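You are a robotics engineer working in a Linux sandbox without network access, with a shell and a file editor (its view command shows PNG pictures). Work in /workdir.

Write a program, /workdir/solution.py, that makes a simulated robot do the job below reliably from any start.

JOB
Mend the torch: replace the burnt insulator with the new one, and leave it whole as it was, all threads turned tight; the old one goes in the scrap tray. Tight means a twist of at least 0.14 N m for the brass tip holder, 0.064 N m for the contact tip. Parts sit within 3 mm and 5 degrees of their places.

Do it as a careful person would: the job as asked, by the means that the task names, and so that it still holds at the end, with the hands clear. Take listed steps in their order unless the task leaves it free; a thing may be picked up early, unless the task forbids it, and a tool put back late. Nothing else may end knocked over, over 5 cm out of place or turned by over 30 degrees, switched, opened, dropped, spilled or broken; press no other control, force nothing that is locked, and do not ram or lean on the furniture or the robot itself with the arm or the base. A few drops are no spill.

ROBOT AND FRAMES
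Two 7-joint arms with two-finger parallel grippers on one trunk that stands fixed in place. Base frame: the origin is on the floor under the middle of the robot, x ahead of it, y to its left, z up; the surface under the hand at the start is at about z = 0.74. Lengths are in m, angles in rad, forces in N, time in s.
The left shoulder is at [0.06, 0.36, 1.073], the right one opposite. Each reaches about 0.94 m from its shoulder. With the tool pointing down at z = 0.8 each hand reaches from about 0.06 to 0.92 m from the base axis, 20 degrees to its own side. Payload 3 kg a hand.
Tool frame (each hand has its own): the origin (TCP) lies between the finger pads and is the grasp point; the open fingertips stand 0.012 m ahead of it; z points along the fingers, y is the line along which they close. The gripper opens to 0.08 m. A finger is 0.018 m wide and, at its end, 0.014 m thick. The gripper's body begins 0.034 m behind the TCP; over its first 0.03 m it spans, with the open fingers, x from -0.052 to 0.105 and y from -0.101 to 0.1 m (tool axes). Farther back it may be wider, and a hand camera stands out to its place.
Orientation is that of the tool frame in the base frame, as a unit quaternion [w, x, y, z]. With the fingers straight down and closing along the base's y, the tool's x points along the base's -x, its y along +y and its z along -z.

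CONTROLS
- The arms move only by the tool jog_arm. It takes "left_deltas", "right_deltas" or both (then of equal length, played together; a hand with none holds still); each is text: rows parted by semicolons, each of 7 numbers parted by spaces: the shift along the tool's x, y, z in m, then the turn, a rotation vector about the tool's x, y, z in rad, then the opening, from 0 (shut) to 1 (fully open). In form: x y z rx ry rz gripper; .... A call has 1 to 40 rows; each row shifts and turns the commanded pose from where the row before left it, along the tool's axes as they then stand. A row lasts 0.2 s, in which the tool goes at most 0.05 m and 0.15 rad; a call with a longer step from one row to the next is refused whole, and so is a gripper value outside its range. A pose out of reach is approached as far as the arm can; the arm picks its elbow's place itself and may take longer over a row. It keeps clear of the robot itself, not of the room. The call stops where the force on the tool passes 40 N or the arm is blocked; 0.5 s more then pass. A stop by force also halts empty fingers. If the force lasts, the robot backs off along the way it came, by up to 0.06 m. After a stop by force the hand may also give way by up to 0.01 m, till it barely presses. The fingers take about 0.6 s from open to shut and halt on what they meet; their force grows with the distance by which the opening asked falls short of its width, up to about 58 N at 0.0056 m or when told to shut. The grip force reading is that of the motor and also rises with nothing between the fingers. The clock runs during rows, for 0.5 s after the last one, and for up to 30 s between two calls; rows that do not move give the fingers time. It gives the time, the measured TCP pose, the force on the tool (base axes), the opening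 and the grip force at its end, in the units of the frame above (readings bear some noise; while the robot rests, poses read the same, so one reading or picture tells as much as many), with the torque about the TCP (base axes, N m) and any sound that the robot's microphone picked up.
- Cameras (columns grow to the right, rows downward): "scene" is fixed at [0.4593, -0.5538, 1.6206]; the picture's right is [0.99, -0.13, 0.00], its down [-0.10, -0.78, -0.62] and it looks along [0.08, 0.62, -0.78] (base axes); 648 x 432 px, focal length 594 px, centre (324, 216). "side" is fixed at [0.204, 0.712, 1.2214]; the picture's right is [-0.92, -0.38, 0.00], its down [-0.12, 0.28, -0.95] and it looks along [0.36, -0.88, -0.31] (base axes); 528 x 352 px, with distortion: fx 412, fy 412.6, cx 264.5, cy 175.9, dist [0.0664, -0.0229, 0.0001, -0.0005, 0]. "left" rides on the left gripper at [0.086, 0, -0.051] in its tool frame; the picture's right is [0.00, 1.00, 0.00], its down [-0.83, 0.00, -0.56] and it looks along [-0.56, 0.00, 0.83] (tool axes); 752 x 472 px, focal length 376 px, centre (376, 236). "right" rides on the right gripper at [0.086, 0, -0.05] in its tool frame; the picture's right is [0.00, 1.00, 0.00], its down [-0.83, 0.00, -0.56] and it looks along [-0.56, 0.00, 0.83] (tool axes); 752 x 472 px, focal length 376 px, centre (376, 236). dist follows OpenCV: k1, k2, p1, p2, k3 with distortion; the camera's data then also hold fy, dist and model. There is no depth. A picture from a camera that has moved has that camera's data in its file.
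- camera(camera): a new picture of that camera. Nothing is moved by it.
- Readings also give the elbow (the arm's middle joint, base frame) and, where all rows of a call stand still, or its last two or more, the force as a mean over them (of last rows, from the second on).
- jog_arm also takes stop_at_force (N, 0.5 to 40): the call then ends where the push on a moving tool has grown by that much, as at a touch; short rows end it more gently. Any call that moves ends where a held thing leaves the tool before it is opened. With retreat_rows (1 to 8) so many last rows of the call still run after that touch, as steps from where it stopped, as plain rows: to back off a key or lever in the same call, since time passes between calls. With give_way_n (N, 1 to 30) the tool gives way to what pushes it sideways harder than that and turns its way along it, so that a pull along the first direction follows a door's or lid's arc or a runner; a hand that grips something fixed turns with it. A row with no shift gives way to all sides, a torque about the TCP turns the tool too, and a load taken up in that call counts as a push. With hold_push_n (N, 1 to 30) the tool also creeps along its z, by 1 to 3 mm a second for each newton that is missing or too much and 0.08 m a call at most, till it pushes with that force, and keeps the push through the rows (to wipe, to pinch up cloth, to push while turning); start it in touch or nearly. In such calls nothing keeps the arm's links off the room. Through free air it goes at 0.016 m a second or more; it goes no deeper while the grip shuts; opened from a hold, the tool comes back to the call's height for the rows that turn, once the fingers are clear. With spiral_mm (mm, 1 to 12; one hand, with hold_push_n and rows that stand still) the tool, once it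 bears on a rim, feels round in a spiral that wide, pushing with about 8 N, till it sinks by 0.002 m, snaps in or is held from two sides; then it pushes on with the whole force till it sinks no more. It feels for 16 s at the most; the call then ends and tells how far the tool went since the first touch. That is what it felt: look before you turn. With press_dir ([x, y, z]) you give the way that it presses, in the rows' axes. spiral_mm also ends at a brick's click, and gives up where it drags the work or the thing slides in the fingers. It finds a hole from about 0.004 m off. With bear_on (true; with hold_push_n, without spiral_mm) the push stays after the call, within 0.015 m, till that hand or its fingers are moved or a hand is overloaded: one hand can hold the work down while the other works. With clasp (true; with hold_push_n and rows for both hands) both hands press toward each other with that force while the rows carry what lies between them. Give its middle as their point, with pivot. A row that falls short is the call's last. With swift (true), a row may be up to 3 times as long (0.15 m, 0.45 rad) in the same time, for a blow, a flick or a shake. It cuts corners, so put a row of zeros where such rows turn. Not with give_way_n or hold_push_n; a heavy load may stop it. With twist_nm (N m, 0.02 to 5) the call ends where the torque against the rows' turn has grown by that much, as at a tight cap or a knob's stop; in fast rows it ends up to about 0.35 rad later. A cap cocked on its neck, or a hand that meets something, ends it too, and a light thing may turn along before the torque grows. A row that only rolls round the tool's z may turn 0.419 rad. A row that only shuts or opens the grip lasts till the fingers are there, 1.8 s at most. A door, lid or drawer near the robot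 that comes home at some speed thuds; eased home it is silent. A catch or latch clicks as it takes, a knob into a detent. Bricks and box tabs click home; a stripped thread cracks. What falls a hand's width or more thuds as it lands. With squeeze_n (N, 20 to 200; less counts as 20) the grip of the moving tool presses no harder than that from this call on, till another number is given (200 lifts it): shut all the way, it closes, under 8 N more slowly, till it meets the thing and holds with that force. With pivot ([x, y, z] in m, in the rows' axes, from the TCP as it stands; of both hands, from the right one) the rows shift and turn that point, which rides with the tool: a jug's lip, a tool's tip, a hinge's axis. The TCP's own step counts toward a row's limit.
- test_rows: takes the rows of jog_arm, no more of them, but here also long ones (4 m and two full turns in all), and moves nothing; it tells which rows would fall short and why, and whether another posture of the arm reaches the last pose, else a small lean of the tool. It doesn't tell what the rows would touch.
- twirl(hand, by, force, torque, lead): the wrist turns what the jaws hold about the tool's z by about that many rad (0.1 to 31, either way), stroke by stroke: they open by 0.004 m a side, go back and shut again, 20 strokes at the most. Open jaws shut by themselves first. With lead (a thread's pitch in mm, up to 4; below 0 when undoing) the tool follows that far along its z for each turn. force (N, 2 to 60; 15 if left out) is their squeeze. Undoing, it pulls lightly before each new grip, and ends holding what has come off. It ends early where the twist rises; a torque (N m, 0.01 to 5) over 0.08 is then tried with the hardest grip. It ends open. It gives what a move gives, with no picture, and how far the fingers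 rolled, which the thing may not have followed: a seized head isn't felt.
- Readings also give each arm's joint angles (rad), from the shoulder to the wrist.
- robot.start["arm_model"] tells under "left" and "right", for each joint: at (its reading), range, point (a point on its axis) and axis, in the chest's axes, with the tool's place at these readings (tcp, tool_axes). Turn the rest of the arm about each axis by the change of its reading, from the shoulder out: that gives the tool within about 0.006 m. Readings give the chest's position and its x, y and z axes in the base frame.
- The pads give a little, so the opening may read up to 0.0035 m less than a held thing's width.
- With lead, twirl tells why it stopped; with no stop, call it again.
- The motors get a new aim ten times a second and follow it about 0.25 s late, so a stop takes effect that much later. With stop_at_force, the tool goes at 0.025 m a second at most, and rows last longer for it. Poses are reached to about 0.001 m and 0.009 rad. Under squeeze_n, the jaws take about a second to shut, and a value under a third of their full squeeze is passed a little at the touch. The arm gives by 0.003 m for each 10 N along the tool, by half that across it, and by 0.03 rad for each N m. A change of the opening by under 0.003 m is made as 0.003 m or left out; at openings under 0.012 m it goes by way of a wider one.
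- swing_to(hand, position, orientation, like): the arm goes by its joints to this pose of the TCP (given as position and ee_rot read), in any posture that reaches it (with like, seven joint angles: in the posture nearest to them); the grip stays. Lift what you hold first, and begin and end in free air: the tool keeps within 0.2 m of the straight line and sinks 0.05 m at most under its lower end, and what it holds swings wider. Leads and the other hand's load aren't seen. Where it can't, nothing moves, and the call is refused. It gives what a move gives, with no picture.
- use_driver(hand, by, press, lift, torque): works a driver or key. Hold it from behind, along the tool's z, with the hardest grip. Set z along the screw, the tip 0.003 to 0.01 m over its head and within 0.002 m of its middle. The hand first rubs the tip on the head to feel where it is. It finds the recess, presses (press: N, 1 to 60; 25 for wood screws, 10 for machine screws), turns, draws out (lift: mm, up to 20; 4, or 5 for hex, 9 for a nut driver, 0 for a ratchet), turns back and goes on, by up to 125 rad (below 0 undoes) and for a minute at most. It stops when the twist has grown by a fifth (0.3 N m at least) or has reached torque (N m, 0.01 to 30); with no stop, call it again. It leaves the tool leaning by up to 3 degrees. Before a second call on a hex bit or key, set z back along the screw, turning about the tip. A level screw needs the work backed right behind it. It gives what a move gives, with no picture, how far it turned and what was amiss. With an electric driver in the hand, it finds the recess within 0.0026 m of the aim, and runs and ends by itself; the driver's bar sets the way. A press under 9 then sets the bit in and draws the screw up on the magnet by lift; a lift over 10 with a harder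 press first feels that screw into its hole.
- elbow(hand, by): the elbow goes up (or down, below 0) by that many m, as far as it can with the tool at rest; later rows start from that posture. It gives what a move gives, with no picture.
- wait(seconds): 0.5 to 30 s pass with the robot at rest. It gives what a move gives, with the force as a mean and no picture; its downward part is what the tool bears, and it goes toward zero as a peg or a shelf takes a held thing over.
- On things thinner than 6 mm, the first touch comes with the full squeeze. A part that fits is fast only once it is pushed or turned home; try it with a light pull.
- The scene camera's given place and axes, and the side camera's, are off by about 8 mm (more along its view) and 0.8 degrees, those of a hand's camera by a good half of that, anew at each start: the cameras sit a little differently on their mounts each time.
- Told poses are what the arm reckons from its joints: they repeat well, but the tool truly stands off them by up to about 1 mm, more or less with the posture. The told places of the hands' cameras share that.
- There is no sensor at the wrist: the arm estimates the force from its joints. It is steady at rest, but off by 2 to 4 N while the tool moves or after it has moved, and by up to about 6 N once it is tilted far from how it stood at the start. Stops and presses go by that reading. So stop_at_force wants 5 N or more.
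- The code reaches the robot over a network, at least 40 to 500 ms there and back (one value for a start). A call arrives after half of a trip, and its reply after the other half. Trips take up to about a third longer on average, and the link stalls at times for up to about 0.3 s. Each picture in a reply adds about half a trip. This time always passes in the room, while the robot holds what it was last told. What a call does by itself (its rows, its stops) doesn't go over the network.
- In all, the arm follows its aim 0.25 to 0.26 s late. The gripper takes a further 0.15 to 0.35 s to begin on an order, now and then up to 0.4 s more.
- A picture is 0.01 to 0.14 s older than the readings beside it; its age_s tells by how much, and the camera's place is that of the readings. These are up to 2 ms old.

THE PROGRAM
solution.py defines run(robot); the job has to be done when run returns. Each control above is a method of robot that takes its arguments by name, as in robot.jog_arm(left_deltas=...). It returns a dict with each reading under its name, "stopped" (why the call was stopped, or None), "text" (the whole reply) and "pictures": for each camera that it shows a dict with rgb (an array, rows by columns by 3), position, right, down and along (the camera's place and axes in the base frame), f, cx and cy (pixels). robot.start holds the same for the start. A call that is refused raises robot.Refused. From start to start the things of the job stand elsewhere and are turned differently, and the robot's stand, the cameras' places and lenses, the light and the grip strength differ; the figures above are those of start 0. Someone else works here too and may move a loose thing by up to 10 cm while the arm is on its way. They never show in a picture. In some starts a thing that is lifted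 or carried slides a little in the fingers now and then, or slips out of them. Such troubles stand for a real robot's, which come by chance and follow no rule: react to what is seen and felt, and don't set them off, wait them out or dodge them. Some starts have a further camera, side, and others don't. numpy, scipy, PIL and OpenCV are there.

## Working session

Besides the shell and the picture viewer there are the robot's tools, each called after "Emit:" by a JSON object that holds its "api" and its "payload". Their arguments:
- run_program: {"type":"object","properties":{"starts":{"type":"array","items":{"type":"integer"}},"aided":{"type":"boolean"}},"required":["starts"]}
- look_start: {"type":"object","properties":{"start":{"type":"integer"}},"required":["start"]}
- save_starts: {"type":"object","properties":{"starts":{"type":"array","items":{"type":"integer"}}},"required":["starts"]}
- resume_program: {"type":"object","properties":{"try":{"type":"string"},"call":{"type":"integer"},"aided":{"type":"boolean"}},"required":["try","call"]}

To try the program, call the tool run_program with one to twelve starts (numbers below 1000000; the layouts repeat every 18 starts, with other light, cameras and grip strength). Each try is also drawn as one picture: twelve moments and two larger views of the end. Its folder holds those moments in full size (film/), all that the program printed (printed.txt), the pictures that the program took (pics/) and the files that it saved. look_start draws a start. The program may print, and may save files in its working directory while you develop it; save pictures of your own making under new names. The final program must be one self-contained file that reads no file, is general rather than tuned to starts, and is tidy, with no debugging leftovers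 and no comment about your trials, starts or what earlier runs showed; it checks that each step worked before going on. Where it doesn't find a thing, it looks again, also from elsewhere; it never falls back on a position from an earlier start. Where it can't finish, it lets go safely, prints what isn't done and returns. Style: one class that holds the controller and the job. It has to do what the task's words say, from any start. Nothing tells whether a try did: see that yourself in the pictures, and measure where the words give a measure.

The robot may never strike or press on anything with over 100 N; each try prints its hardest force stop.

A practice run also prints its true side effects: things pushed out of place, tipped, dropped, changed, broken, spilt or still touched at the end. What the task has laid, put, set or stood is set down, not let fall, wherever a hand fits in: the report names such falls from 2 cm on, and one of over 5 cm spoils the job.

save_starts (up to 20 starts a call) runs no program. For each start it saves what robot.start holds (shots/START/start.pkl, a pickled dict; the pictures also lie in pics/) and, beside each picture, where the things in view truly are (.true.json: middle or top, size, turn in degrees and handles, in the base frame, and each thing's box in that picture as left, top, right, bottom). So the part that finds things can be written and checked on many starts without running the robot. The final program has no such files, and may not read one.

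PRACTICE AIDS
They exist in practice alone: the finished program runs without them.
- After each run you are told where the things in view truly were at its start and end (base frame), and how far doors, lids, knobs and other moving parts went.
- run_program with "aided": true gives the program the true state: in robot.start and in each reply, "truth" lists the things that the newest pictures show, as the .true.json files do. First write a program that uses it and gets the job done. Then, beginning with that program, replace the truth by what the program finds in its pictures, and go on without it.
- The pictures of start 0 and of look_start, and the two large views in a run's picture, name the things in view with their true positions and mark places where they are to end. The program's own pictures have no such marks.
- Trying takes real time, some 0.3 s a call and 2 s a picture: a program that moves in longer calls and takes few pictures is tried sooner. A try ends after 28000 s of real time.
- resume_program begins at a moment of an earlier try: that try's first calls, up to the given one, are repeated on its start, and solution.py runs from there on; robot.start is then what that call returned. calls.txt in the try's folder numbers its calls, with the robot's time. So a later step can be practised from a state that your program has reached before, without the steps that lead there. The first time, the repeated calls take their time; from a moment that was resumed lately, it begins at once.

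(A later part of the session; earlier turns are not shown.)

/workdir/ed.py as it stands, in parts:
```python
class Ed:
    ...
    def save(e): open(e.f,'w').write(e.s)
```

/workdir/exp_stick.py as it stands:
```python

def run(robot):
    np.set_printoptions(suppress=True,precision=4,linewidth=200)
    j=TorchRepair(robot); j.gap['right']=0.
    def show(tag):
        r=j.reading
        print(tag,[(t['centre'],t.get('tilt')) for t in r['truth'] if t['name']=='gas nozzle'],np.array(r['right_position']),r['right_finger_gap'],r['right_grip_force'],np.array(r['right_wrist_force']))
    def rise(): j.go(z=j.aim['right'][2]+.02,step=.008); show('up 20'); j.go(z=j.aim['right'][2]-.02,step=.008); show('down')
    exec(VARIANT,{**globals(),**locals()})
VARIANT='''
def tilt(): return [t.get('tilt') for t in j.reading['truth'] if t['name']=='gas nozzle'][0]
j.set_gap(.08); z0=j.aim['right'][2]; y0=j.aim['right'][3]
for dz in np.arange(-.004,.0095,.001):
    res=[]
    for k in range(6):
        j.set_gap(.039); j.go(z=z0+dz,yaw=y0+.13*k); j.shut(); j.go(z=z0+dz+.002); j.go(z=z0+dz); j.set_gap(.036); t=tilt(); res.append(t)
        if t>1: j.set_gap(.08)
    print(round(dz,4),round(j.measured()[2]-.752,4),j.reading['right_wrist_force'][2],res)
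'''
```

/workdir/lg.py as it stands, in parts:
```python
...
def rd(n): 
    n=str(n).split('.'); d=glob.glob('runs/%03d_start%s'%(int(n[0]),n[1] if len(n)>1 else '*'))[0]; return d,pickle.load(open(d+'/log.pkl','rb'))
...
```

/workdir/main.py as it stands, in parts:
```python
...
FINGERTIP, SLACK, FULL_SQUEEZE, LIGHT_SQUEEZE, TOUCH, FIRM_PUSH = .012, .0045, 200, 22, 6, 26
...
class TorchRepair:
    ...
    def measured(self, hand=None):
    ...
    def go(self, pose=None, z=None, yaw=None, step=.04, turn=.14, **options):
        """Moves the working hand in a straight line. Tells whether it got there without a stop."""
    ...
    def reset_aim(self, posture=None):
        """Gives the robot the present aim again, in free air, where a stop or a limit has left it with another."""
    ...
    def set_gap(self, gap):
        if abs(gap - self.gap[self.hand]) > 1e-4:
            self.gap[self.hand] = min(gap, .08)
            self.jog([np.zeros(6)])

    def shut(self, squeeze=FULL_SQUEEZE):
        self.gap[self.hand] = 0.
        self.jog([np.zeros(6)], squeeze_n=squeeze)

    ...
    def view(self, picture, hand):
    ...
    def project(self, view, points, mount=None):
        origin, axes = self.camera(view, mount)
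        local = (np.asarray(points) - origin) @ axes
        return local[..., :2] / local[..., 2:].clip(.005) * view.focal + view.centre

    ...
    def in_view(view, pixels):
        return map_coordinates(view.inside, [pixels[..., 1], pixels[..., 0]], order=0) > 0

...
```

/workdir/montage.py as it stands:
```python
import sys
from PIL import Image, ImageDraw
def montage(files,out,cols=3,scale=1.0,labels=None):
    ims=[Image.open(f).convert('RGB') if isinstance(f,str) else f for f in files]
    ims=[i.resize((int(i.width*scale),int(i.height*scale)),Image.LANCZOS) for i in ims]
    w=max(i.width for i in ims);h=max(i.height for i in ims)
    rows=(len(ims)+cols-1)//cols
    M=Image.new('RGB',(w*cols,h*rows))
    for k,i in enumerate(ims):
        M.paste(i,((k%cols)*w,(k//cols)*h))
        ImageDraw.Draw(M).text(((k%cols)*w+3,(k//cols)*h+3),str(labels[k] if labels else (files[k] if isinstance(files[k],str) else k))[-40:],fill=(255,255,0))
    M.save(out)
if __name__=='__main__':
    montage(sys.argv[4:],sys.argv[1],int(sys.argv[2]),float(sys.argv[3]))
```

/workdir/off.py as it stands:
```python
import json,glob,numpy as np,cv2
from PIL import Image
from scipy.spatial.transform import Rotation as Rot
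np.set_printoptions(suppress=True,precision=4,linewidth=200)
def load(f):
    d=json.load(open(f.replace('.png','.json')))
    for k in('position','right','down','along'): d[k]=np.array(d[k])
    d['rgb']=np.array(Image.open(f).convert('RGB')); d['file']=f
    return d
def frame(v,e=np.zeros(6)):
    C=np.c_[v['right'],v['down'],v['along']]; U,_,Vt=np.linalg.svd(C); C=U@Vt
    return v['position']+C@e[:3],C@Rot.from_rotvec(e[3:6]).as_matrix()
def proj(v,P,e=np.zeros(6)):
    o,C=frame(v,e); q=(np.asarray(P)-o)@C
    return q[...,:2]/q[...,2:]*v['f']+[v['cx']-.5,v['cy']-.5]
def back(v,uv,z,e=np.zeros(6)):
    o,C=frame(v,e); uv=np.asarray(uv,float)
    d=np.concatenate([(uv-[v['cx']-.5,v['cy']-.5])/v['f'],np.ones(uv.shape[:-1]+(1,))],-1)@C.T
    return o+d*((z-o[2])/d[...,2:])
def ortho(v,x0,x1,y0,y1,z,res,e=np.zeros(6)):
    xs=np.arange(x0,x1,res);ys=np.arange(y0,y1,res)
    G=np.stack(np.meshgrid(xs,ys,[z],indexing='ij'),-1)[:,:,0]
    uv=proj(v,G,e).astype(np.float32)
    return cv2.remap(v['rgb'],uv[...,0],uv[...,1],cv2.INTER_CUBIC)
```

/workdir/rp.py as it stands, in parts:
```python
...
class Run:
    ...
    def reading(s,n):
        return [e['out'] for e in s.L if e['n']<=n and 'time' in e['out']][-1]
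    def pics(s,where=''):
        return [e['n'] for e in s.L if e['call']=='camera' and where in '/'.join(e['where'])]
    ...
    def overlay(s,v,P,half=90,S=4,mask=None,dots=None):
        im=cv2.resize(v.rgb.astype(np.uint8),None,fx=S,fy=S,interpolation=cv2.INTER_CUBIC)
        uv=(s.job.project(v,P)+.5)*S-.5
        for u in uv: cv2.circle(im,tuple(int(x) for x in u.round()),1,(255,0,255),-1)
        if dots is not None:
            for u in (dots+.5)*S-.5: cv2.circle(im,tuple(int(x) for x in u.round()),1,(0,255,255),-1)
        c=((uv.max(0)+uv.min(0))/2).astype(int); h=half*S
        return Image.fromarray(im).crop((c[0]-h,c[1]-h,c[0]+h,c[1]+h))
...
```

```bash
cd /workdir; cat > t27.py <<'E'
import lg,sys,glob
for run in sys.argv[1:]:
  for d in sorted(glob.glob('runs/%03d_start*'%int(run))):
    s=d.split('start')[1]; _,L=lg.rd(run+'.'+s); last={}
    for e in L:
        for t in e['out'].get('truth',[]):
            if 'centre' in t: last[t['name']]=(t['centre'],t.get('tilt'),e['n'])
    print(run,s,len(L),{k.split()[-1][:4]+k[0]:(v[1],v[2]) for k,v in last.items()}, last['gas nozzle'][0])
E
python3 t27.py 32 33; grep -v "slip_on\|touch\|showing" runs/033_start16/notes.txt | sed -n 5,45p | cut -c1-190
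```

```text
32 0 443 {'insun': (0, 443), 'rings': (0, 443), 'tipc': (0, 443), 'nozzg': (0, 443), 'insub': (0, 443), 'trays': (0, 441), 'leafl': (0, 441), 'diffg': (0, 252), 'holdb': (0, 231)} [0.59, -0.1, 0.901]
32 1 450 {'insun': (0, 450), 'rings': (0, 450), 'tipc': (0, 450), 'nozzg': (1, 450), 'insub': (0, 450), 'trays': (0, 448), 'leafl': (0, 448), 'diffg': (0, 259), 'holdb': (0, 230)} [0.59, -0.1, 0.902]
32 2 360 {'insun': (0, 360), 'rings': (0, 360), 'tipc': (0, 360), 'nozzg': (0, 360), 'insub': (0, 360), 'trays': (0, 358), 'leafl': (0, 358), 'holdb': (0, 143), 'diffg': (0, 163)} [0.741, -0.15, 0.902]
32 3 378 {'insun': (0, 378), 'rings': (0, 378), 'tipc': (0, 144), 'nozzg': (3, 378), 'insub': (0, 378), 'trays': (0, 376), 'leafl': (0, 376), 'holdb': (0, 144), 'diffg': (0, 188)} [0.64, -0.151, 0.902]
32 4 385 {'insun': (0, 385), 'rings': (0, 385), 'tipc': (0, 385), 'nozzg': (0, 385), 'insub': (0, 385), 'trays': (0, 383), 'leafl': (0, 383), 'holdb': (0, 143), 'diffg': (0, 191)} [0.591, -0.2, 0.902]
32 5 365 {'insun': (0, 365), 'rings': (0, 365), 'tipc': (0, 145), 'nozzg': (0, 365), 'insub': (0, 365), 'trays': (0, 363), 'leafl': (0, 363), 'holdb': (0, 145), 'diffg': (0, 166)} [0.59, -0.2, 0.902]
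32 6 361 {'insun': (0, 361), 'rings': (0, 361), 'tipc': (0, 142), 'nozzg': (2, 361), 'insub': (0, 361), 'trays': (0, 359), 'leafl': (0, 359), 'holdb': (0, 142), 'diffg': (0, 164)} [0.641, -0.199, 0.902]
32 7 376 {'insun': (0, 376), 'rings': (0, 376), 'tipc': (0, 144), 'nozzg': (0, 376), 'insub': (0, 376), 'trays': (0, 374), 'leafl': (0, 374), 'holdb': (0, 144), 'diffg': (0, 166)} [0.59, -0.15, 0.901]
32 8 383 {'insun': (0, 383), 'rings': (0, 383), 'tipc': (0, 383), 'nozzg': (1, 383), 'insub': (0, 383), 'trays': (0, 381), 'leafl': (0, 381), 'holdb': (0, 163), 'diffg': (0, 185)} [0.64, -0.15, 0.902]
32 9 383 {'insun': (0, 383), 'rings': (0, 383), 'tipc': (0, 171), 'nozzg': (0, 383), 'insub': (0, 383), 'trays': (0, 381), 'leafl': (0, 381), 'holdb': (0, 171), 'diffg': (0, 162)} [0.69, -0.15, 0.902]
33 10 599 {'insun': (0, 599), 'rings': (0, 599), 'tipc': (0, 599), 'nozzg': (4, 599), 'insub': (0, 599), 'trays': (0, 597), 'leafl': (0, 597), 'diffg': (0, 535), 'holdb': (0, 535)} [0.64, -0.152, 0.902]
33 11 493 {'insun': (0, 493), 'rings': (0, 493), 'tipc': (0, 493), 'nozzg': (1, 493), 'insub': (109, 493), 'trays': (0, 491), 'leafl': (0, 491), 'holdb': (0, 493), 'diffg': (0, 371)} [0.74, -0.2, 0.902]
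33 12 520 {'insun': (0, 520), 'rings': (0, 520), 'tipc': (0, 520), 'nozzg': (0, 520), 'insub': (0, 520), 'leafl': (0, 518), 'trays': (0, 518), 'diffg': (0, 520), 'holdb': (0, 520)} [0.691, -0.05, 0.902]
33 13 418 {'insun': (0, 418), 'rings': (0, 418), 'tipc': (0, 187), 'nozzg': (0, 418), 'insub': (0, 418), 'leafl': (0, 416), 'trays': (0, 416), 'holdb': (0, 187), 'diffg': (0, 221)} [0.641, -0.1, 0.901]
33 14 487 {'insun': (0, 487), 'rings': (0, 487), 'tipc': (0, 487), 'nozzg': (1, 487), 'insub': (0, 487), 'trays': (0, 485), 'leafl': (0, 485), 'holdb': (0, 487), 'diffg': (0, 363)} [0.69, -0.2, 0.902]
33 15 920 {'insun': (0, 920), 'rings': (0, 920), 'tipc': (0, 920), 'nozzg': (0, 920), 'insub': (0, 920), 'trays': (0, 918), 'leafl': (0, 918), 'diffg': (0, 920), 'holdb': (0, 920)} [0.59, -0.149, 0.902]
33 16 686 {'insun': (0, 686), 'rings': (0, 686), 'tipc': (0, 490), 'nozzg': (0, 686), 'insub': (0, 686), 'trays': (0, 684), 'leafl': (0, 684), 'diffg': (0, 473), 'holdb': (0, 490)} [0.59, -0.2, 0.902]
33 17 574 {'insun': (0, 574), 'rings': (180, 574), 'tipc': (0, 491), 'nozzg': (0, 574), 'insub': (0, 574), 'trays': (0, 572), 'leafl': (0, 572), 'holdb': (0, 491), 'diffg': (0, 495)} [0.69, -0.05, 0.901]
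DROP 94 tip holder [ 0.5899 -0.1982  0.9669]
  [95 t=191] run/run/back_off/go [] the held thing left the tool
[105] feel tip holder () 4.2 cpu 0.0
  [128 t=255] set_down/carry/travel/go [] stopped in row 7 (right hand): the held thing left the tool
[139] feel tip holder () -7.0 cpu 0.0
[160] match tip holder near [ 0.738  -0.582   0.7648] -> [ 0.7311 -0.5787  0.7483] [-0.8337  0.543  -0.1005] up False cpu 3.5
[160] plan_grasp right [ 0.7311 -0.5787  0.7553 -0.5773  0.    ] gap 0.029 w 0.017 slack 0.004 plain 0 merit -0.0050 cpu 4.3
[179] match tip holder near [ 0.44   -0.224   0.7507] -> [ 0.4404 -0.2256  0.7484] [-0.9858 -0.1104 -0.1266] up False cpu 4.1
[179] plan_grasp right [ 0.4641 -0.223   0.7584  0.1115  0.    ] gap 0.031 w 0.019 slack 0.004 plain 0 merit -0.0047 cpu 5.0
[198] match tip holder near [ 0.44   -0.224   0.7501] -> [ 0.4384 -0.2206  0.7483] [-0.9816 -0.1543 -0.1124] up False cpu 3.1
[198] plan_grasp right [ 0.4619 -0.2169  0.758   0.1559  0.    ] gap 0.031 w 0.019 slack 0.004 plain 0 merit -0.0049 cpu 4.0
[217] match tip holder near [ 0.44   -0.224   0.7504] -> [ 0.4383 -0.2233  0.7483] [-0.9887 -0.0998 -0.1115] up False cpu 4.1
[217] plan_grasp right [ 0.462  -0.2209  0.758   0.1006  0.    ] gap 0.031 w 0.019 slack 0.004 plain 0 merit -0.0049 cpu 4.5
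[236] match tip holder near [ 0.44   -0.224   0.7505] -> [ 0.4392 -0.224   0.7483] [-0.9856 -0.1351 -0.1014] up False cpu 3.8
[236] plan_grasp right [ 0.4392 -0.224   0.7553  0.1362  0.    ] gap 0.029 w 0.017 slack 0.004 plain 0 merit -0.0049 cpu 4.3
[254] match tip holder near [ 0.44   -0.224   0.7507] -> [ 0.4375 -0.2192  0.7483] [-0.9877 -0.1073 -0.1133] up False cpu 3.6
[254] plan_grasp right [ 0.4612 -0.2166  0.758   0.1082  0.    ] gap 0.031 w 0.019 slack 0.004 plain 0 merit -0.0049 cpu 4.9
[273] match tip holder near [ 0.44   -0.224   0.7504] -> [ 0.4399 -0.2293  0.7483] [-0.984  -0.1388 -0.1117] up False cpu 4.3
[273] plan_grasp right [ 0.4635 -0.226   0.758   0.1401  0.    ] gap 0.031 w 0.019 slack 0.004 plain 0 merit -0.0049 cpu 5.2
[294] match tip holder near [ 0.44   -0.224   0.7505] -> [ 0.4376 -0.2179  0.7486] [-0.9978  0.0169 -0.0638] up False cpu 4.2
[294] plan_grasp right [ 0.4186 -0.2176  0.756   3.1246  0.75  ] gap 0.024 w 0.012 slack 0.004 plain 0 merit -0.0028 cpu 4.8
[314] match tip holder near [ 0.408  -0.208   0.7665] -> [ 0.4106 -0.2097  0.7655] [0. 0. 1.] up True cpu 4.3
[314] plan_grasp right [ 0.4106 -0.2097  0.7615  1.2     0.    ] gap 0.031 w 0.019 slack 0.004 plain 1 merit 0.0072 cpu 2.0
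  [321] REFUSED swing_to it found no way there; nothing moved
  [322] REFUSED swing_to it found no way there; nothing moved
DROP 339 diffuser [ 0.5035 -0.2564  0.7964]
  [340 t=738] set_down/carry/travel/go [] the held thing left the tool
[351] feel diffuser () -7.3 cpu 0.0
[371] match diffuser near [ 0.504  -0.256   0.7565] -> [ 0.5038 -0.2572  0.749 ] [0. 0. 1.] up True cpu 2.8
[371] plan_grasp right [ 0.5038 -0.2572  0.756   1.      0.    ] gap 0.033 w 0.021 slack 0.004 plain 1 merit 0.0065 cpu 1.7
[433] match new insulator near [ 0.488 -0.114  0.75 ] -> [ 0.4884 -0.1102  0.75  ] [0. 0. 1.] up True cpu 3.4
[433] plan_grasp right [ 0.4884 -0.1102  0.7565  1.5     0.    ] gap 0.039 w 0.027 slack 0.004 plain 1 merit 0.0068 cpu 1.7
DROP 442 new insulator [ 0.4562 -0.1919  0.7793]
  [443 t=950] put_on/carry/travel/go [] the held thing left the tool
[454] feel new insulator () -6.3 cpu 0.0
[474] match new insulator near [ 0.436 -0.182  0.757] -> [ 0.4354 -0.1818  0.7535] [-0.8984  0.4387 -0.0224] up False cpu 3.4
[474] plan_grasp right [ 0.4322 -0.1802  0.7598 -0.4543 -0.45  ] gap 0.039 w 0.027 slack 0.004 plain 0 merit -0.0004 cpu 2.6
[493] match new insulator near [ 0.36  -0.08   0.753] -> [ 0.3574 -0.0798  0.75  ] [0. 0. 1.] up True cpu 3.2
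[493] plan_grasp right [ 0.3574 -0.0798  0.7565  1.5     0.    ] gap 0.039 w 0.027 slack 0.004 plain 1 merit 0.0068 cpu 1.2
[516] feel new insulator () -0.3 cpu 0.0
[539] feel nozzle ring () -0.6 cpu 0.0
```

```bash
cd /workdir; python3 lg.py 33.10 566 599 "gas nozzle" | cut -c1-190; python3 lg.py 32.3 352 378 "gas nozzle" | cut -c1-190
```

```text
566 jog_ put_on/carry/travel/go                  t1076 r p[ 503.9 -128.6  819.3] y1.44 F[-1.3 -1.4 -0.4] g26.5/44 |gas n [ 504 -127  817] y-107 t0 d[-1.8  0.1 -0.2] 
567 jog_ put_on/carry/travel/go                  t1077 r p[ 504.2 -128.1  799.1] y1.44 F[-1.2 -1.6  0.7] g26.5/45 |gas n [ 505 -127  797] y-107 t0 d[-1.4 -0.6 -0.4] 
568 jog_ put_on/carry/travel/go                  t1080 r p[ 503.9 -128.4 1018.7] y1.44 F[-1.6 -1.3 -0.2] g26.5/45 |gas n [ 504 -127 1016] y-107 t0 d[-1.6  0.1  0.2] 
569 jog_ put_on/carry/travel/go                  t1081 r p[ 639.1 -151.8 1018.7] y1.44 F[-4.8  0.5  1.5] g26.5/45 |gas n [ 640 -151 1016] y-107 t0 d[-1.1 -0.8  0.2] 
570 jog_ put_on/carry/travel/go                  t1082 r p[ 639.7 -151.4 1006.4] y1.44 F[-2.2 -2.2 -0.1] g26.5/45 |gas n [ 640 -150 1004] y-107 t0 d[-1.6 -0.1 -0.1] 
571 jog_ put_on/lower/go                         t1090 r p[ 639.4 -151.2  927.6] y1.44 F[-3.4 -2.  -0.8] g26.5/45 |gas n [ 640 -150  925] y-107 t0 d[-1.5 -0.4  0.1] 
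572 jog_ put_on/lower/go                         t1092 r p[ 639.8 -151.1  920.4] y1.44 F[ 0.5 -0.8  2. ] g26.5/45 |gas n [ 640 -150  918] y-107 t0 d[-1.3 -0.1 -0.1] STOP
573 jog_ put_on/lower/go                         t1094 r p[ 639.8 -151.1  913. ] y1.44 F[-0.7  0.3  1.6] g26.5/45 |gas n [ 640 -150  910] y-107 t0 d[-1.3 -0.1  0.5] STOP
574 jog_ put_on/lower/go                         t1096 r p[ 639.8 -151.1  912.8] y1.44 F[-0.5  0.7  1.5] g26.5/45 |gas n [ 640 -150  910] y-107 t0 d[-1.3 -0.1  0.3] STOP
575 jog_ put_on/lower/go                         t1100 r p[ 639.9 -150.9  904.1] y1.44 F[-2.1 -2.1 14.8] g26.5/45 |gas n [ 640 -150  901] y-107 t0 d[-1.1  0.   0.6]  heard: snap
576 jog_ put_on/let_go/go                        t1100 r p[ 639.9 -150.9  904.1] y1.44 F[ 2.3 -0.4  3.4] g26.5/45 |gas n [ 640 -150  901] y-107 t0 d[-1.1  0.   0.6] 
577 jog_ put_on/let_go/set_gap                   t1102 r p[ 639.9 -150.9  904. ] y1.44 F[-1.4 -2.3  3.3] g36.5/0 |gas n [ 640 -150  901] y-107 t0 
578 jog_ put_on/feel/hover/go                    t1104 r p[ 639.4 -151.3  983.3] y1.44 F[-1.  -2.1  0.7] g36.5/0 |gas n [ 640 -150  901] y-107 t0 
579 jog_ put_on/feel/hover/go                    t1105 r p[ 639.4 -151.3  983.1] y1.44 F[-1.  -2.   0.8] g36.5/0 |gas n [ 640 -150  901] y-107 t0 
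580 swin put_on/feel/hover                       t1106 r p[ 639.4 -151.2  983.1] y1.44 F[-1.1 -2.   0.8] g36.5/0 |gas n [ 640 -150  901] y-107 t0 
581 jog_ put_on/feel/hover/set_gap               t1107 r p[ 639.4 -151.3  983.1] y1.44 F[-1.  -2.   0.8] g13.4/0 |gas n [ 640 -150  901] y-107 t0 
582 jog_ put_on/feel/lower/go                    t1112 r p[ 639.5 -151.6  948.2] y1.44 F[-0.7 -1.5  2.1] g13.4/0 |gas n [ 640 -150  901] y-107 t0 STOP
583 jog_ put_on/feel/lower/go                    t1113 r p[ 639.6 -151.5  948.2] y1.44 F[-0.5 -1.9  1.2] g13.4/0 |gas n [ 641 -150  901] y-107 t0 STOP
584 jog_ put_on/feel/go                          t1114 r p[ 639.4 -151.5  983. ] y1.44 F[ 0.1 -1.5  1. ] g13.4/0 |gas n [ 641 -150  901] y-107 t0 
585 jog_ put_on/straighten/hover/go              t1116 r p[ 639.6 -151.3  957.9] y1.44 F[ 0.3 -3.   1.5] g13.4/0 |gas n [ 641 -150  901] y-107 t0 
586 jog_ put_on/straighten/hover/go              t1116 r p[ 639.6 -151.3  958.1] y1.44 F[ 0.3 -3.   1.5] g13.4/0 |gas n [ 641 -150  901] y-107 t0 
587 swin put_on/straighten/hover                 t1117 r p[ 639.6 -151.3  958. ] y1.44 F[ 0.4 -2.9  1.4] g13.4/0 |gas n [ 641 -150  901] y-107 t0 
588 jog_ put_on/straighten/hover/set_gap         t1119 r p[ 639.6 -151.3  958. ] y1.44 F[ 0.2 -3.   1.5] g38.4/0 |gas n [ 641 -150  901] y-107 t0 
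589 jog_ put_on/straighten/lower/go              t1122 r p[ 639.1 -151.7  912.1] y1.44 F[ 0.2 -0.8  1.6] g38.4/0 |gas n [ 641 -150  901] y-107 t0 
590 jog_ put_on/straighten/go                    t1122 r p[ 639.1 -151.7  912.4] y1.44 F[ 0.4 -0.8  1.6] g38.4/0 |gas n [ 641 -150  901] y-107 t0 
591 jog_ put_on/straighten/shut                  t1124 r p[ 639.4 -151.7  912.5] y1.44 F[ 2.3 -2.1  2.5] g26.5/22 |gas n [ 640 -150  902] y-107 t0 
592 jog_ put_on/straighten/set_gap               t1125 r p[ 639.2 -151.4  912.4] y1.44 F[ 0.2 -1.7  2.4] g38.4/0 |gas n [ 640 -150  902] y-107 t0 
593 jog_ put_on/straighten/go                    t1127 r p[ 639.  -151.3  911.2] y-0.13 F[-1.5 -0.6  0.4] g38.4/0 |gas n [ 640 -150  902] y-107 t0 
594 jog_ put_on/straighten/shut                  t1129 r p[ 639.5 -151.2  912.3] y-0.12 F[-2.2 -1.   2.7] g26.5/22 |gas n [ 640 -150  902] y-107 t1 
595 jog_ put_on/straighten/set_gap               t1130 r p[ 639.5 -151.4  912.3] y-0.12 F[-0.3 -3.   1. ] g38.4/0 |gas n [ 640 -152  902] y-106 t4 
596 jog_ _run_code/back_off/set_gap              t1131 r p[ 639.5 -151.3  912.3] y-0.12 F[-0.5 -2.9  1.1] g46.4/0 |gas n [ 640 -152  902] y-106 t4 
597 jog_ _run_code/back_off/go                   t1134 r p[ 638.6 -151.5  995.3] y-0.12 F[-1.3 -1.1  0.6] g46.4/0 |gas n [ 640 -152  902] y-106 t4 
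598 jog_ _run_code/travel/go                     t1137 r p[ 418.2 -399.6 1148.6] y-0.00 F[-0.3 -3.6  0.6] g46.4/0 |gas n [ 640 -152  902] y-106 t4 
599 swin _run_module_as_main/_run_code/travel    t1138 r p[ 420.1 -399.5 1149.7] y-0.00 F[-0.4 -1.6  1.1] g46.4/0 |gas n [ 640 -152  902] y-106 t4 
352 jog_ put_on/lower/go                         t693 r p[ 640.8 -149.   913.1] y1.44 F[ 2.6  0.1 -1.4] g26.4/56 |gas n [ 641 -150  910] y-90 t0 d[ 0.9 -0.3  0. ] STOP
353 jog_ put_on/lower/go                         t695 r p[ 640.7 -149.   913.1] y1.44 F[ 2.5  0.  -0.4] g26.4/56 |gas n [ 641 -150  910] y-90 t0 d[ 0.9 -0.4  0. ] STOP
354 jog_ put_on/lower/go                         t698 r p[ 640.6 -149.1  904.4] y1.44 F[ 2.1 -0.3  9.2] g26.4/56 |gas n [ 641 -150  901] y-90 t0 d[ 0.7 -0.5  0.3]  heard: snap
355 jog_ put_on/let_go/go                        t700 r p[ 640.6 -149.1  904.4] y1.44 F[ 6.   1.3 -0.4] g26.4/56 |gas n [ 641 -150  901] y-90 t0 d[ 0.7 -0.5  0.3] 
356 jog_ put_on/let_go/set_gap                   t701 r p[ 640.6 -149.1  904.4] y1.44 F[1.7 0.9 0.1] g36.5/0 |gas n [ 641 -150  901] y-90 t0 
357 jog_ put_on/feel/hover/go                    t704 r p[ 639.6 -149.8  982.6] y1.44 F[ 1.3  0.  -1. ] g36.5/0 |gas n [ 641 -150  901] y-90 t0 
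358 jog_ put_on/feel/hover/go                    t704 r p[ 639.6 -149.8  983.1] y1.44 F[ 1.2  0.  -1.2] g36.5/0 |gas n [ 641 -150  901] y-90 t0 
359 swin put_on/feel/hover                       t706 r p[ 639.6 -149.8  983. ] y1.44 F[ 1.2  0.  -1.2] g36.5/0 |gas n [ 641 -150  901] y-90 t0 
360 jog_ put_on/feel/hover/set_gap               t707 r p[ 639.6 -149.8  983. ] y1.44 F[ 1.2  0.  -1.2] g13.4/0 |gas n [ 641 -150  901] y-90 t0 
361 jog_ put_on/feel/lower/go                    t712 r p[ 640.  -149.6  948. ] y1.44 F[ 2.2  0.1 -0.5] g13.4/0 |gas n [ 641 -150  901] y-90 t0 STOP
362 jog_ put_on/feel/lower/go                    t713 r p[ 640.  -149.6  948. ] y1.44 F[ 2.2  0.  -0.4] g13.4/0 |gas n [ 641 -150  901] y-90 t0 STOP
363 jog_ put_on/feel/go                          t715 r p[ 640.2 -149.5  983.2] y1.44 F[ 1.5  0.  -1.1] g13.4/0 |gas n [ 641 -150  901] y-90 t0 
364 jog_ put_on/straighten/hover/go              t716 r p[ 640.3 -149.5  958.4] y1.44 F[ 1.  -0.2 -0.4] g13.4/0 |gas n [ 641 -150  901] y-90 t0 
365 jog_ put_on/straighten/hover/go              t717 r p[ 640.4 -149.5  958.4] y1.44 F[ 1.  -0.3 -0.5] g13.4/0 |gas n [ 641 -150  901] y-90 t0 
366 swin put_on/straighten/hover                 t718 r p[ 640.3 -149.5  958.4] y1.44 F[ 1.1 -0.3 -0.6] g13.4/0 |gas n [ 641 -150  901] y-90 t0 
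367 jog_ put_on/straighten/hover/set_gap         t719 r p[ 640.3 -149.5  958.4] y1.44 F[ 1.  -0.3 -0.6] g38.4/0 |gas n [ 641 -150  901] y-90 t0 
368 jog_ put_on/straighten/lower/go              t722 r p[ 640.3 -149.7  912.7] y1.44 F[ 1.6  0.4 -0.5] g38.4/0 |gas n [ 641 -150  901] y-90 t0 
369 jog_ put_on/straighten/go                    t723 r p[ 640.3 -149.7  912.9] y1.44 F[ 1.6  0.5 -0.6] g38.4/0 |gas n [ 641 -150  901] y-90 t0 
370 jog_ put_on/straighten/shut                  t725 r p[ 640.3 -149.7  913. ] y1.44 F[ 4.3  0.9 -0.5] g26.4/20 |gas n [ 641 -150  901] y-90 t0 
371 jog_ put_on/straighten/set_gap               t726 r p[ 640.3 -149.7  913. ] y1.44 F[ 1.7  0.5 -0.5] g38.4/0 |gas n [ 641 -150  901] y-90 t0 
372 jog_ put_on/straighten/go                    t728 r p[ 640.  -149.2  912.6] y-0.13 F[ 2.   0.1 -0.6] g38.4/0 |gas n [ 641 -150  901] y-90 t0 
373 jog_ put_on/straighten/shut                  t730 r p[ 639.9 -149.8  912.5] y-0.12 F[ 1.1 -0.1 -0.3] g26.4/22 |gas n [ 641 -150  901] y-90 t0 
374 jog_ put_on/straighten/set_gap               t731 r p[ 639.9 -149.5  912.5] y-0.12 F[ 1.5  0.2 -0.4] g38.4/0 |gas n [ 640 -151  902] y-89 t3 
375 jog_ _run_code/back_off/set_gap              t733 r p[ 639.9 -149.5  912.5] y-0.12 F[ 1.5  0.2 -0.3] g46.6/0 |gas n [ 640 -151  902] y-89 t3 
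376 jog_ _run_code/back_off/go                   t736 r p[ 640.2 -149.6  995.6] y-0.12 F[ 1.7 -0.1 -1.1] g46.6/0 |gas n [ 640 -151  902] y-89 t3 
377 jog_ _run_code/travel/go                     t739 r p[ 419.8 -399.4 1150. ] y-0.01 F[ 2.2 -0.3 -0.8] g46.6/0 |gas n [ 640 -151  902] y-89 t3 
378 swin _run_module_as_main/_run_code/travel    t740 r p[ 420.1 -400.5 1149.9] y-0.00 F[ 1.  -0.3 -0.9] g46.6/0 |gas n [ 640 -151  902] y-89 t3 
```

```bash
cd /workdir; cat > t28.py <<'E'
from rp import *
from main import *
ims=[]
for n in ('33.17','33.13'):
    r=Run(n); j=r.job
    for k in r.pics():
        e=r.L[k-1]
        t=[t for t in e['out'].get('truth',[]) if t['name']=='steel nozzle ring']
        if t and t[0]['centre'][2]<.77 and ('locate' in e['where'] and 'overviews' not in e['where'] or 'park' in e['where']):
            v=r.view(k); c=np.array(t[0]['centre'])
            if np.linalg.norm(v.origin-c)<.2 and j.in_view(v,j.project(v,c[None])).all():
                print(n,k,t[0]['tilt'],c); ims.append(r.overlay(v,c[None],half=55,S=3))
ims=ims[:8]
W=Image.new('RGB',(330*4,330*2))
for i,im in enumerate(ims): W.paste(im,(330*(i%4),330*(i//4)))
W.save('tmp/ring.png')
E
python3 t28.py
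```

```text
33.17 166 180 [ 0.61  -0.129  0.745]
33.17 168 180 [ 0.61  -0.129  0.745]
33.17 185 180 [ 0.455 -0.047  0.745]
33.17 187 180 [ 0.455 -0.047  0.745]
33.17 200 180 [ 0.689 -0.16   0.757]
33.13 165 0 [ 0.581 -0.137  0.745]
33.13 169 0 [ 0.581 -0.137  0.745]
33.13 188 0 [ 0.457 -0.048  0.745]
33.13 190 0 [ 0.457 -0.048  0.745]
33.13 203 0 [ 0.641 -0.21   0.757]
```

View /workdir/tmp/ring.png

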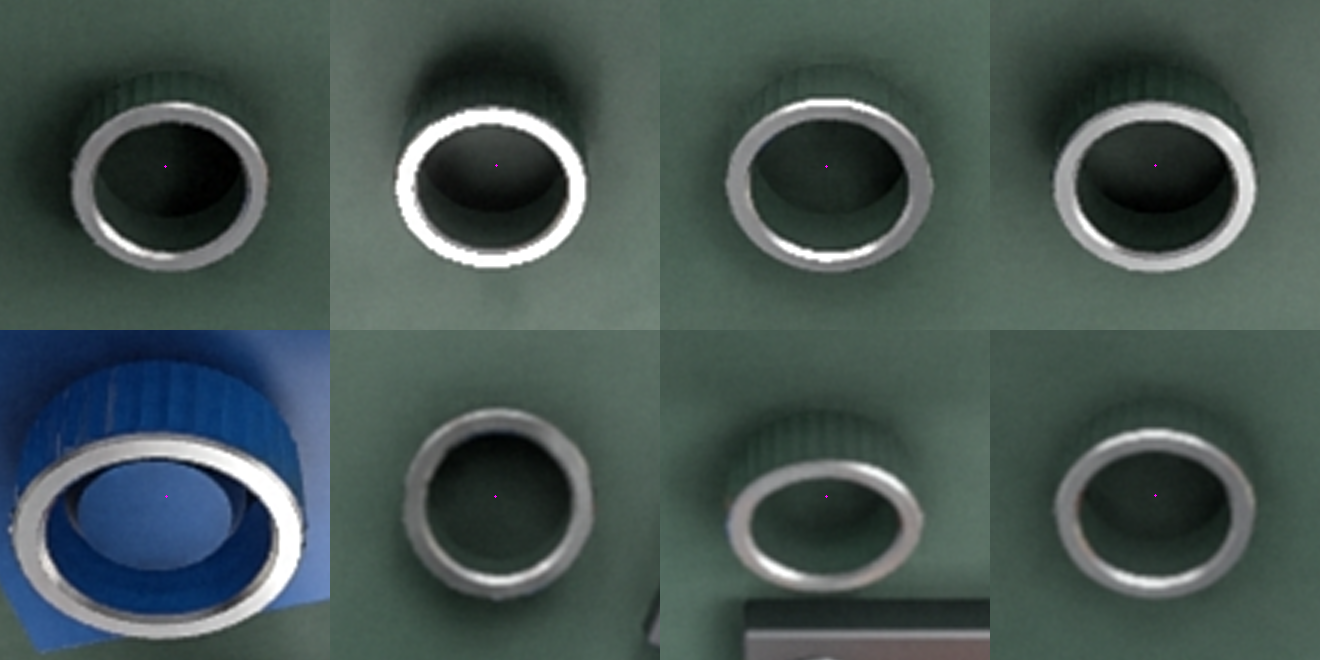

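```bash
cd /workdir; for s in 32.0 32.1 32.2 32.3 32.4 32.5 32.6 32.7 32.8 32.9 33.10 33.11 33.12 33.13 33.14 33.15 33.16 33.17; do python3 lg.py $s 1 2000 "gas nozzle" | grep "put_on/let_go/set_gap\|straighten/set_gap" | tail -3 | sed 's/.*gas n//' | awk '{printf "%s ", $NF}'; echo -n "| "; done; python3 - <<'E'
s=open('exp_stick.py').read()
s=s[:s.index("VARIANT='''")]+"""VARIANT='''
def tilt(): return [t.get('tilt') for t in j.reading['truth'] if t['name']=='gas nozzle'][0]
j.gap['right']=.038; j.aim['right'][:2]=(.6398,-.1505); j.reset_aim(); y0=j.aim['right'][3]
for sq in (LIGHT_SQUEEZE,FULL_SQUEEZE):
  for h in (.036,.037,.038,.043,.045,.048,.050):
    res=[]
    for k in range(10):
        j.go(z=.867+h,yaw=y0-(k%2)*1.57+.05*k,turn=.4); j.shut(sq); j.set_gap(.0388); res.append(tilt())
        if res[-1]>1: j.set_gap(.06); j.set_gap(.0388)
    print(sq,h,round(j.measured()[2]-.867,4),res)
'''
"""
open('exp_stick.py','w').write(s)
E
cat main.py exp_stick.py > solution.py; python3 lg.py 32.3 368 368; grep -n "jog_arm" runs/032_start3/calls.txt | tail -12 | cut -c1-100
```

```text
t0 t0 t0 | t0 t0 t1 | t0 t0 t0 | t0 t0 t3 | t0 t0 t0 | t0 t0 t0 | t0 t0 t2 | t0 t0 t0 | t1 t1 t1 | t0 t0 t0 | t0 t0 t4 | t0 t1 t1 | t0 t1 t0 | t0 t0 t0 | t0 t0 t1 | t0 t0 t0 | t0 t1 t0 | t0 t0 t0 | 368 jog_ put_on/straighten/lower/go              t722 r p[ 640.3 -149.7  912.7] y1.44 F[ 1.6  0.4 -0.5] g38.4/0 
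365:365 717.0 s jog_arm
367:367 719.3 s jog_arm
368:368 722.4 s jog_arm
369:369 723.4 s jog_arm
370:370 725.3 s jog_arm
371:371 726.4 s jog_arm
372:372 728.4 s jog_arm
373:373 730.1 s jog_arm
374:374 731.2 s jog_arm
375:375 732.6 s jog_arm
376:376 735.5 s jog_arm
377:377 739.1 s jog_arm
```

Emit:
{"api": "resume_program", "payload": {"try": "032_start3", "call": 368, "aided": true}}

```text
start 3: the program crashed; ended at 1061 s after 216 calls; force stops 0; side effects: none; picture: runs/034_start3/film.png
truly, at the start (base frame, m): new insulator middle [0.677, -0.225, 0.75], turned -141.0 degrees; steel nozzle ring middle [0.64, -0.15, 0.861], turned -90.0 degrees; contact tip middle [0.64, -0.15, 0.917], turned -90.0 degrees; gas nozzle middle [0.64, -0.15, 0.902], turned -90.0 degrees; burnt insulator middle [0.64, -0.15, 0.855], turned -90.0 degrees; torch scrap top [0.661, 0.133, 0.744], turned 159.0 degrees
truly, at the end (base frame, m): new insulator middle [0.64, -0.15, 0.855], turned -134.0 degrees; steel nozzle ring middle [0.64, -0.15, 0.861], turned -90.0 degrees; gas nozzle middle [0.64, -0.15, 0.902], turned -90.0 degrees; burnt insulator middle [0.662, 0.133, 0.754], turned -86.0 degrees; torch scrap top [0.661, 0.133, 0.744], turned 159.0 degrees; scrap tray middle [0.661, 0.133, 0.755], turned 159.0 degrees; leaflet middle [0.977, -0.01, 0.873], turned -78.0 degrees
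22 0.036 0.0356 [0, 0, 1, 1, 1, 1, 0, 0, 0, 0]
22 0.037 0.0368 [0, 1, 1, 1, 0, 0, 0, 0, 0, 0]
22 0.038 0.0379 [0, 0, 0, 0, 0, 0, 0, 0, 0, 0]
22 0.043 0.043 [0, 0, 0, 0, 0, 0, 0, 0, 0, 0]
22 0.045 0.0449 [0, 0, 0, 0, 1, 3, 3, 0, 1, 1]
22 0.048 0.0482 [0, 1, 1, 1, 1, 1, 1, 1, 1, 1]
22 0.05 0.05 [1, 1, 1, 1, 1, 1, 1, 1, 1, 1]
Traceback (most recent call last):
  File "solution.py", line 1310, in run
    exec(VARIANT,{**globals(),**locals()})
    ~~~~^^^^^^^^^^^^^^^^^^^^^^^^^^^^^^^^^^
  File "<string>", line 8, in <module>
  File "solution.py", line 140, in go
    self.jog(np.hstack([shifts, turns])[first:first + 40], **options)
    ~~~~~~~~^^^^^^^^^^^^^^^^^^^^^^^^^^^^^^^^^^^^^^^^^^^^^^^^^^^^^^^^^
  File "solution.py", line 152, in jog
    self.reading = self.robot.jog_arm(**{self.hand + "_deltas": text}, **options)
                   ~~~~~~~~~~~~~~~~~~^^^^^^^^^^^^^^^^^^^^^^^^^^^^^^^^^^^^^^^^^^^^
Refused: row 1 steps farther than a row can; nothing moved
```

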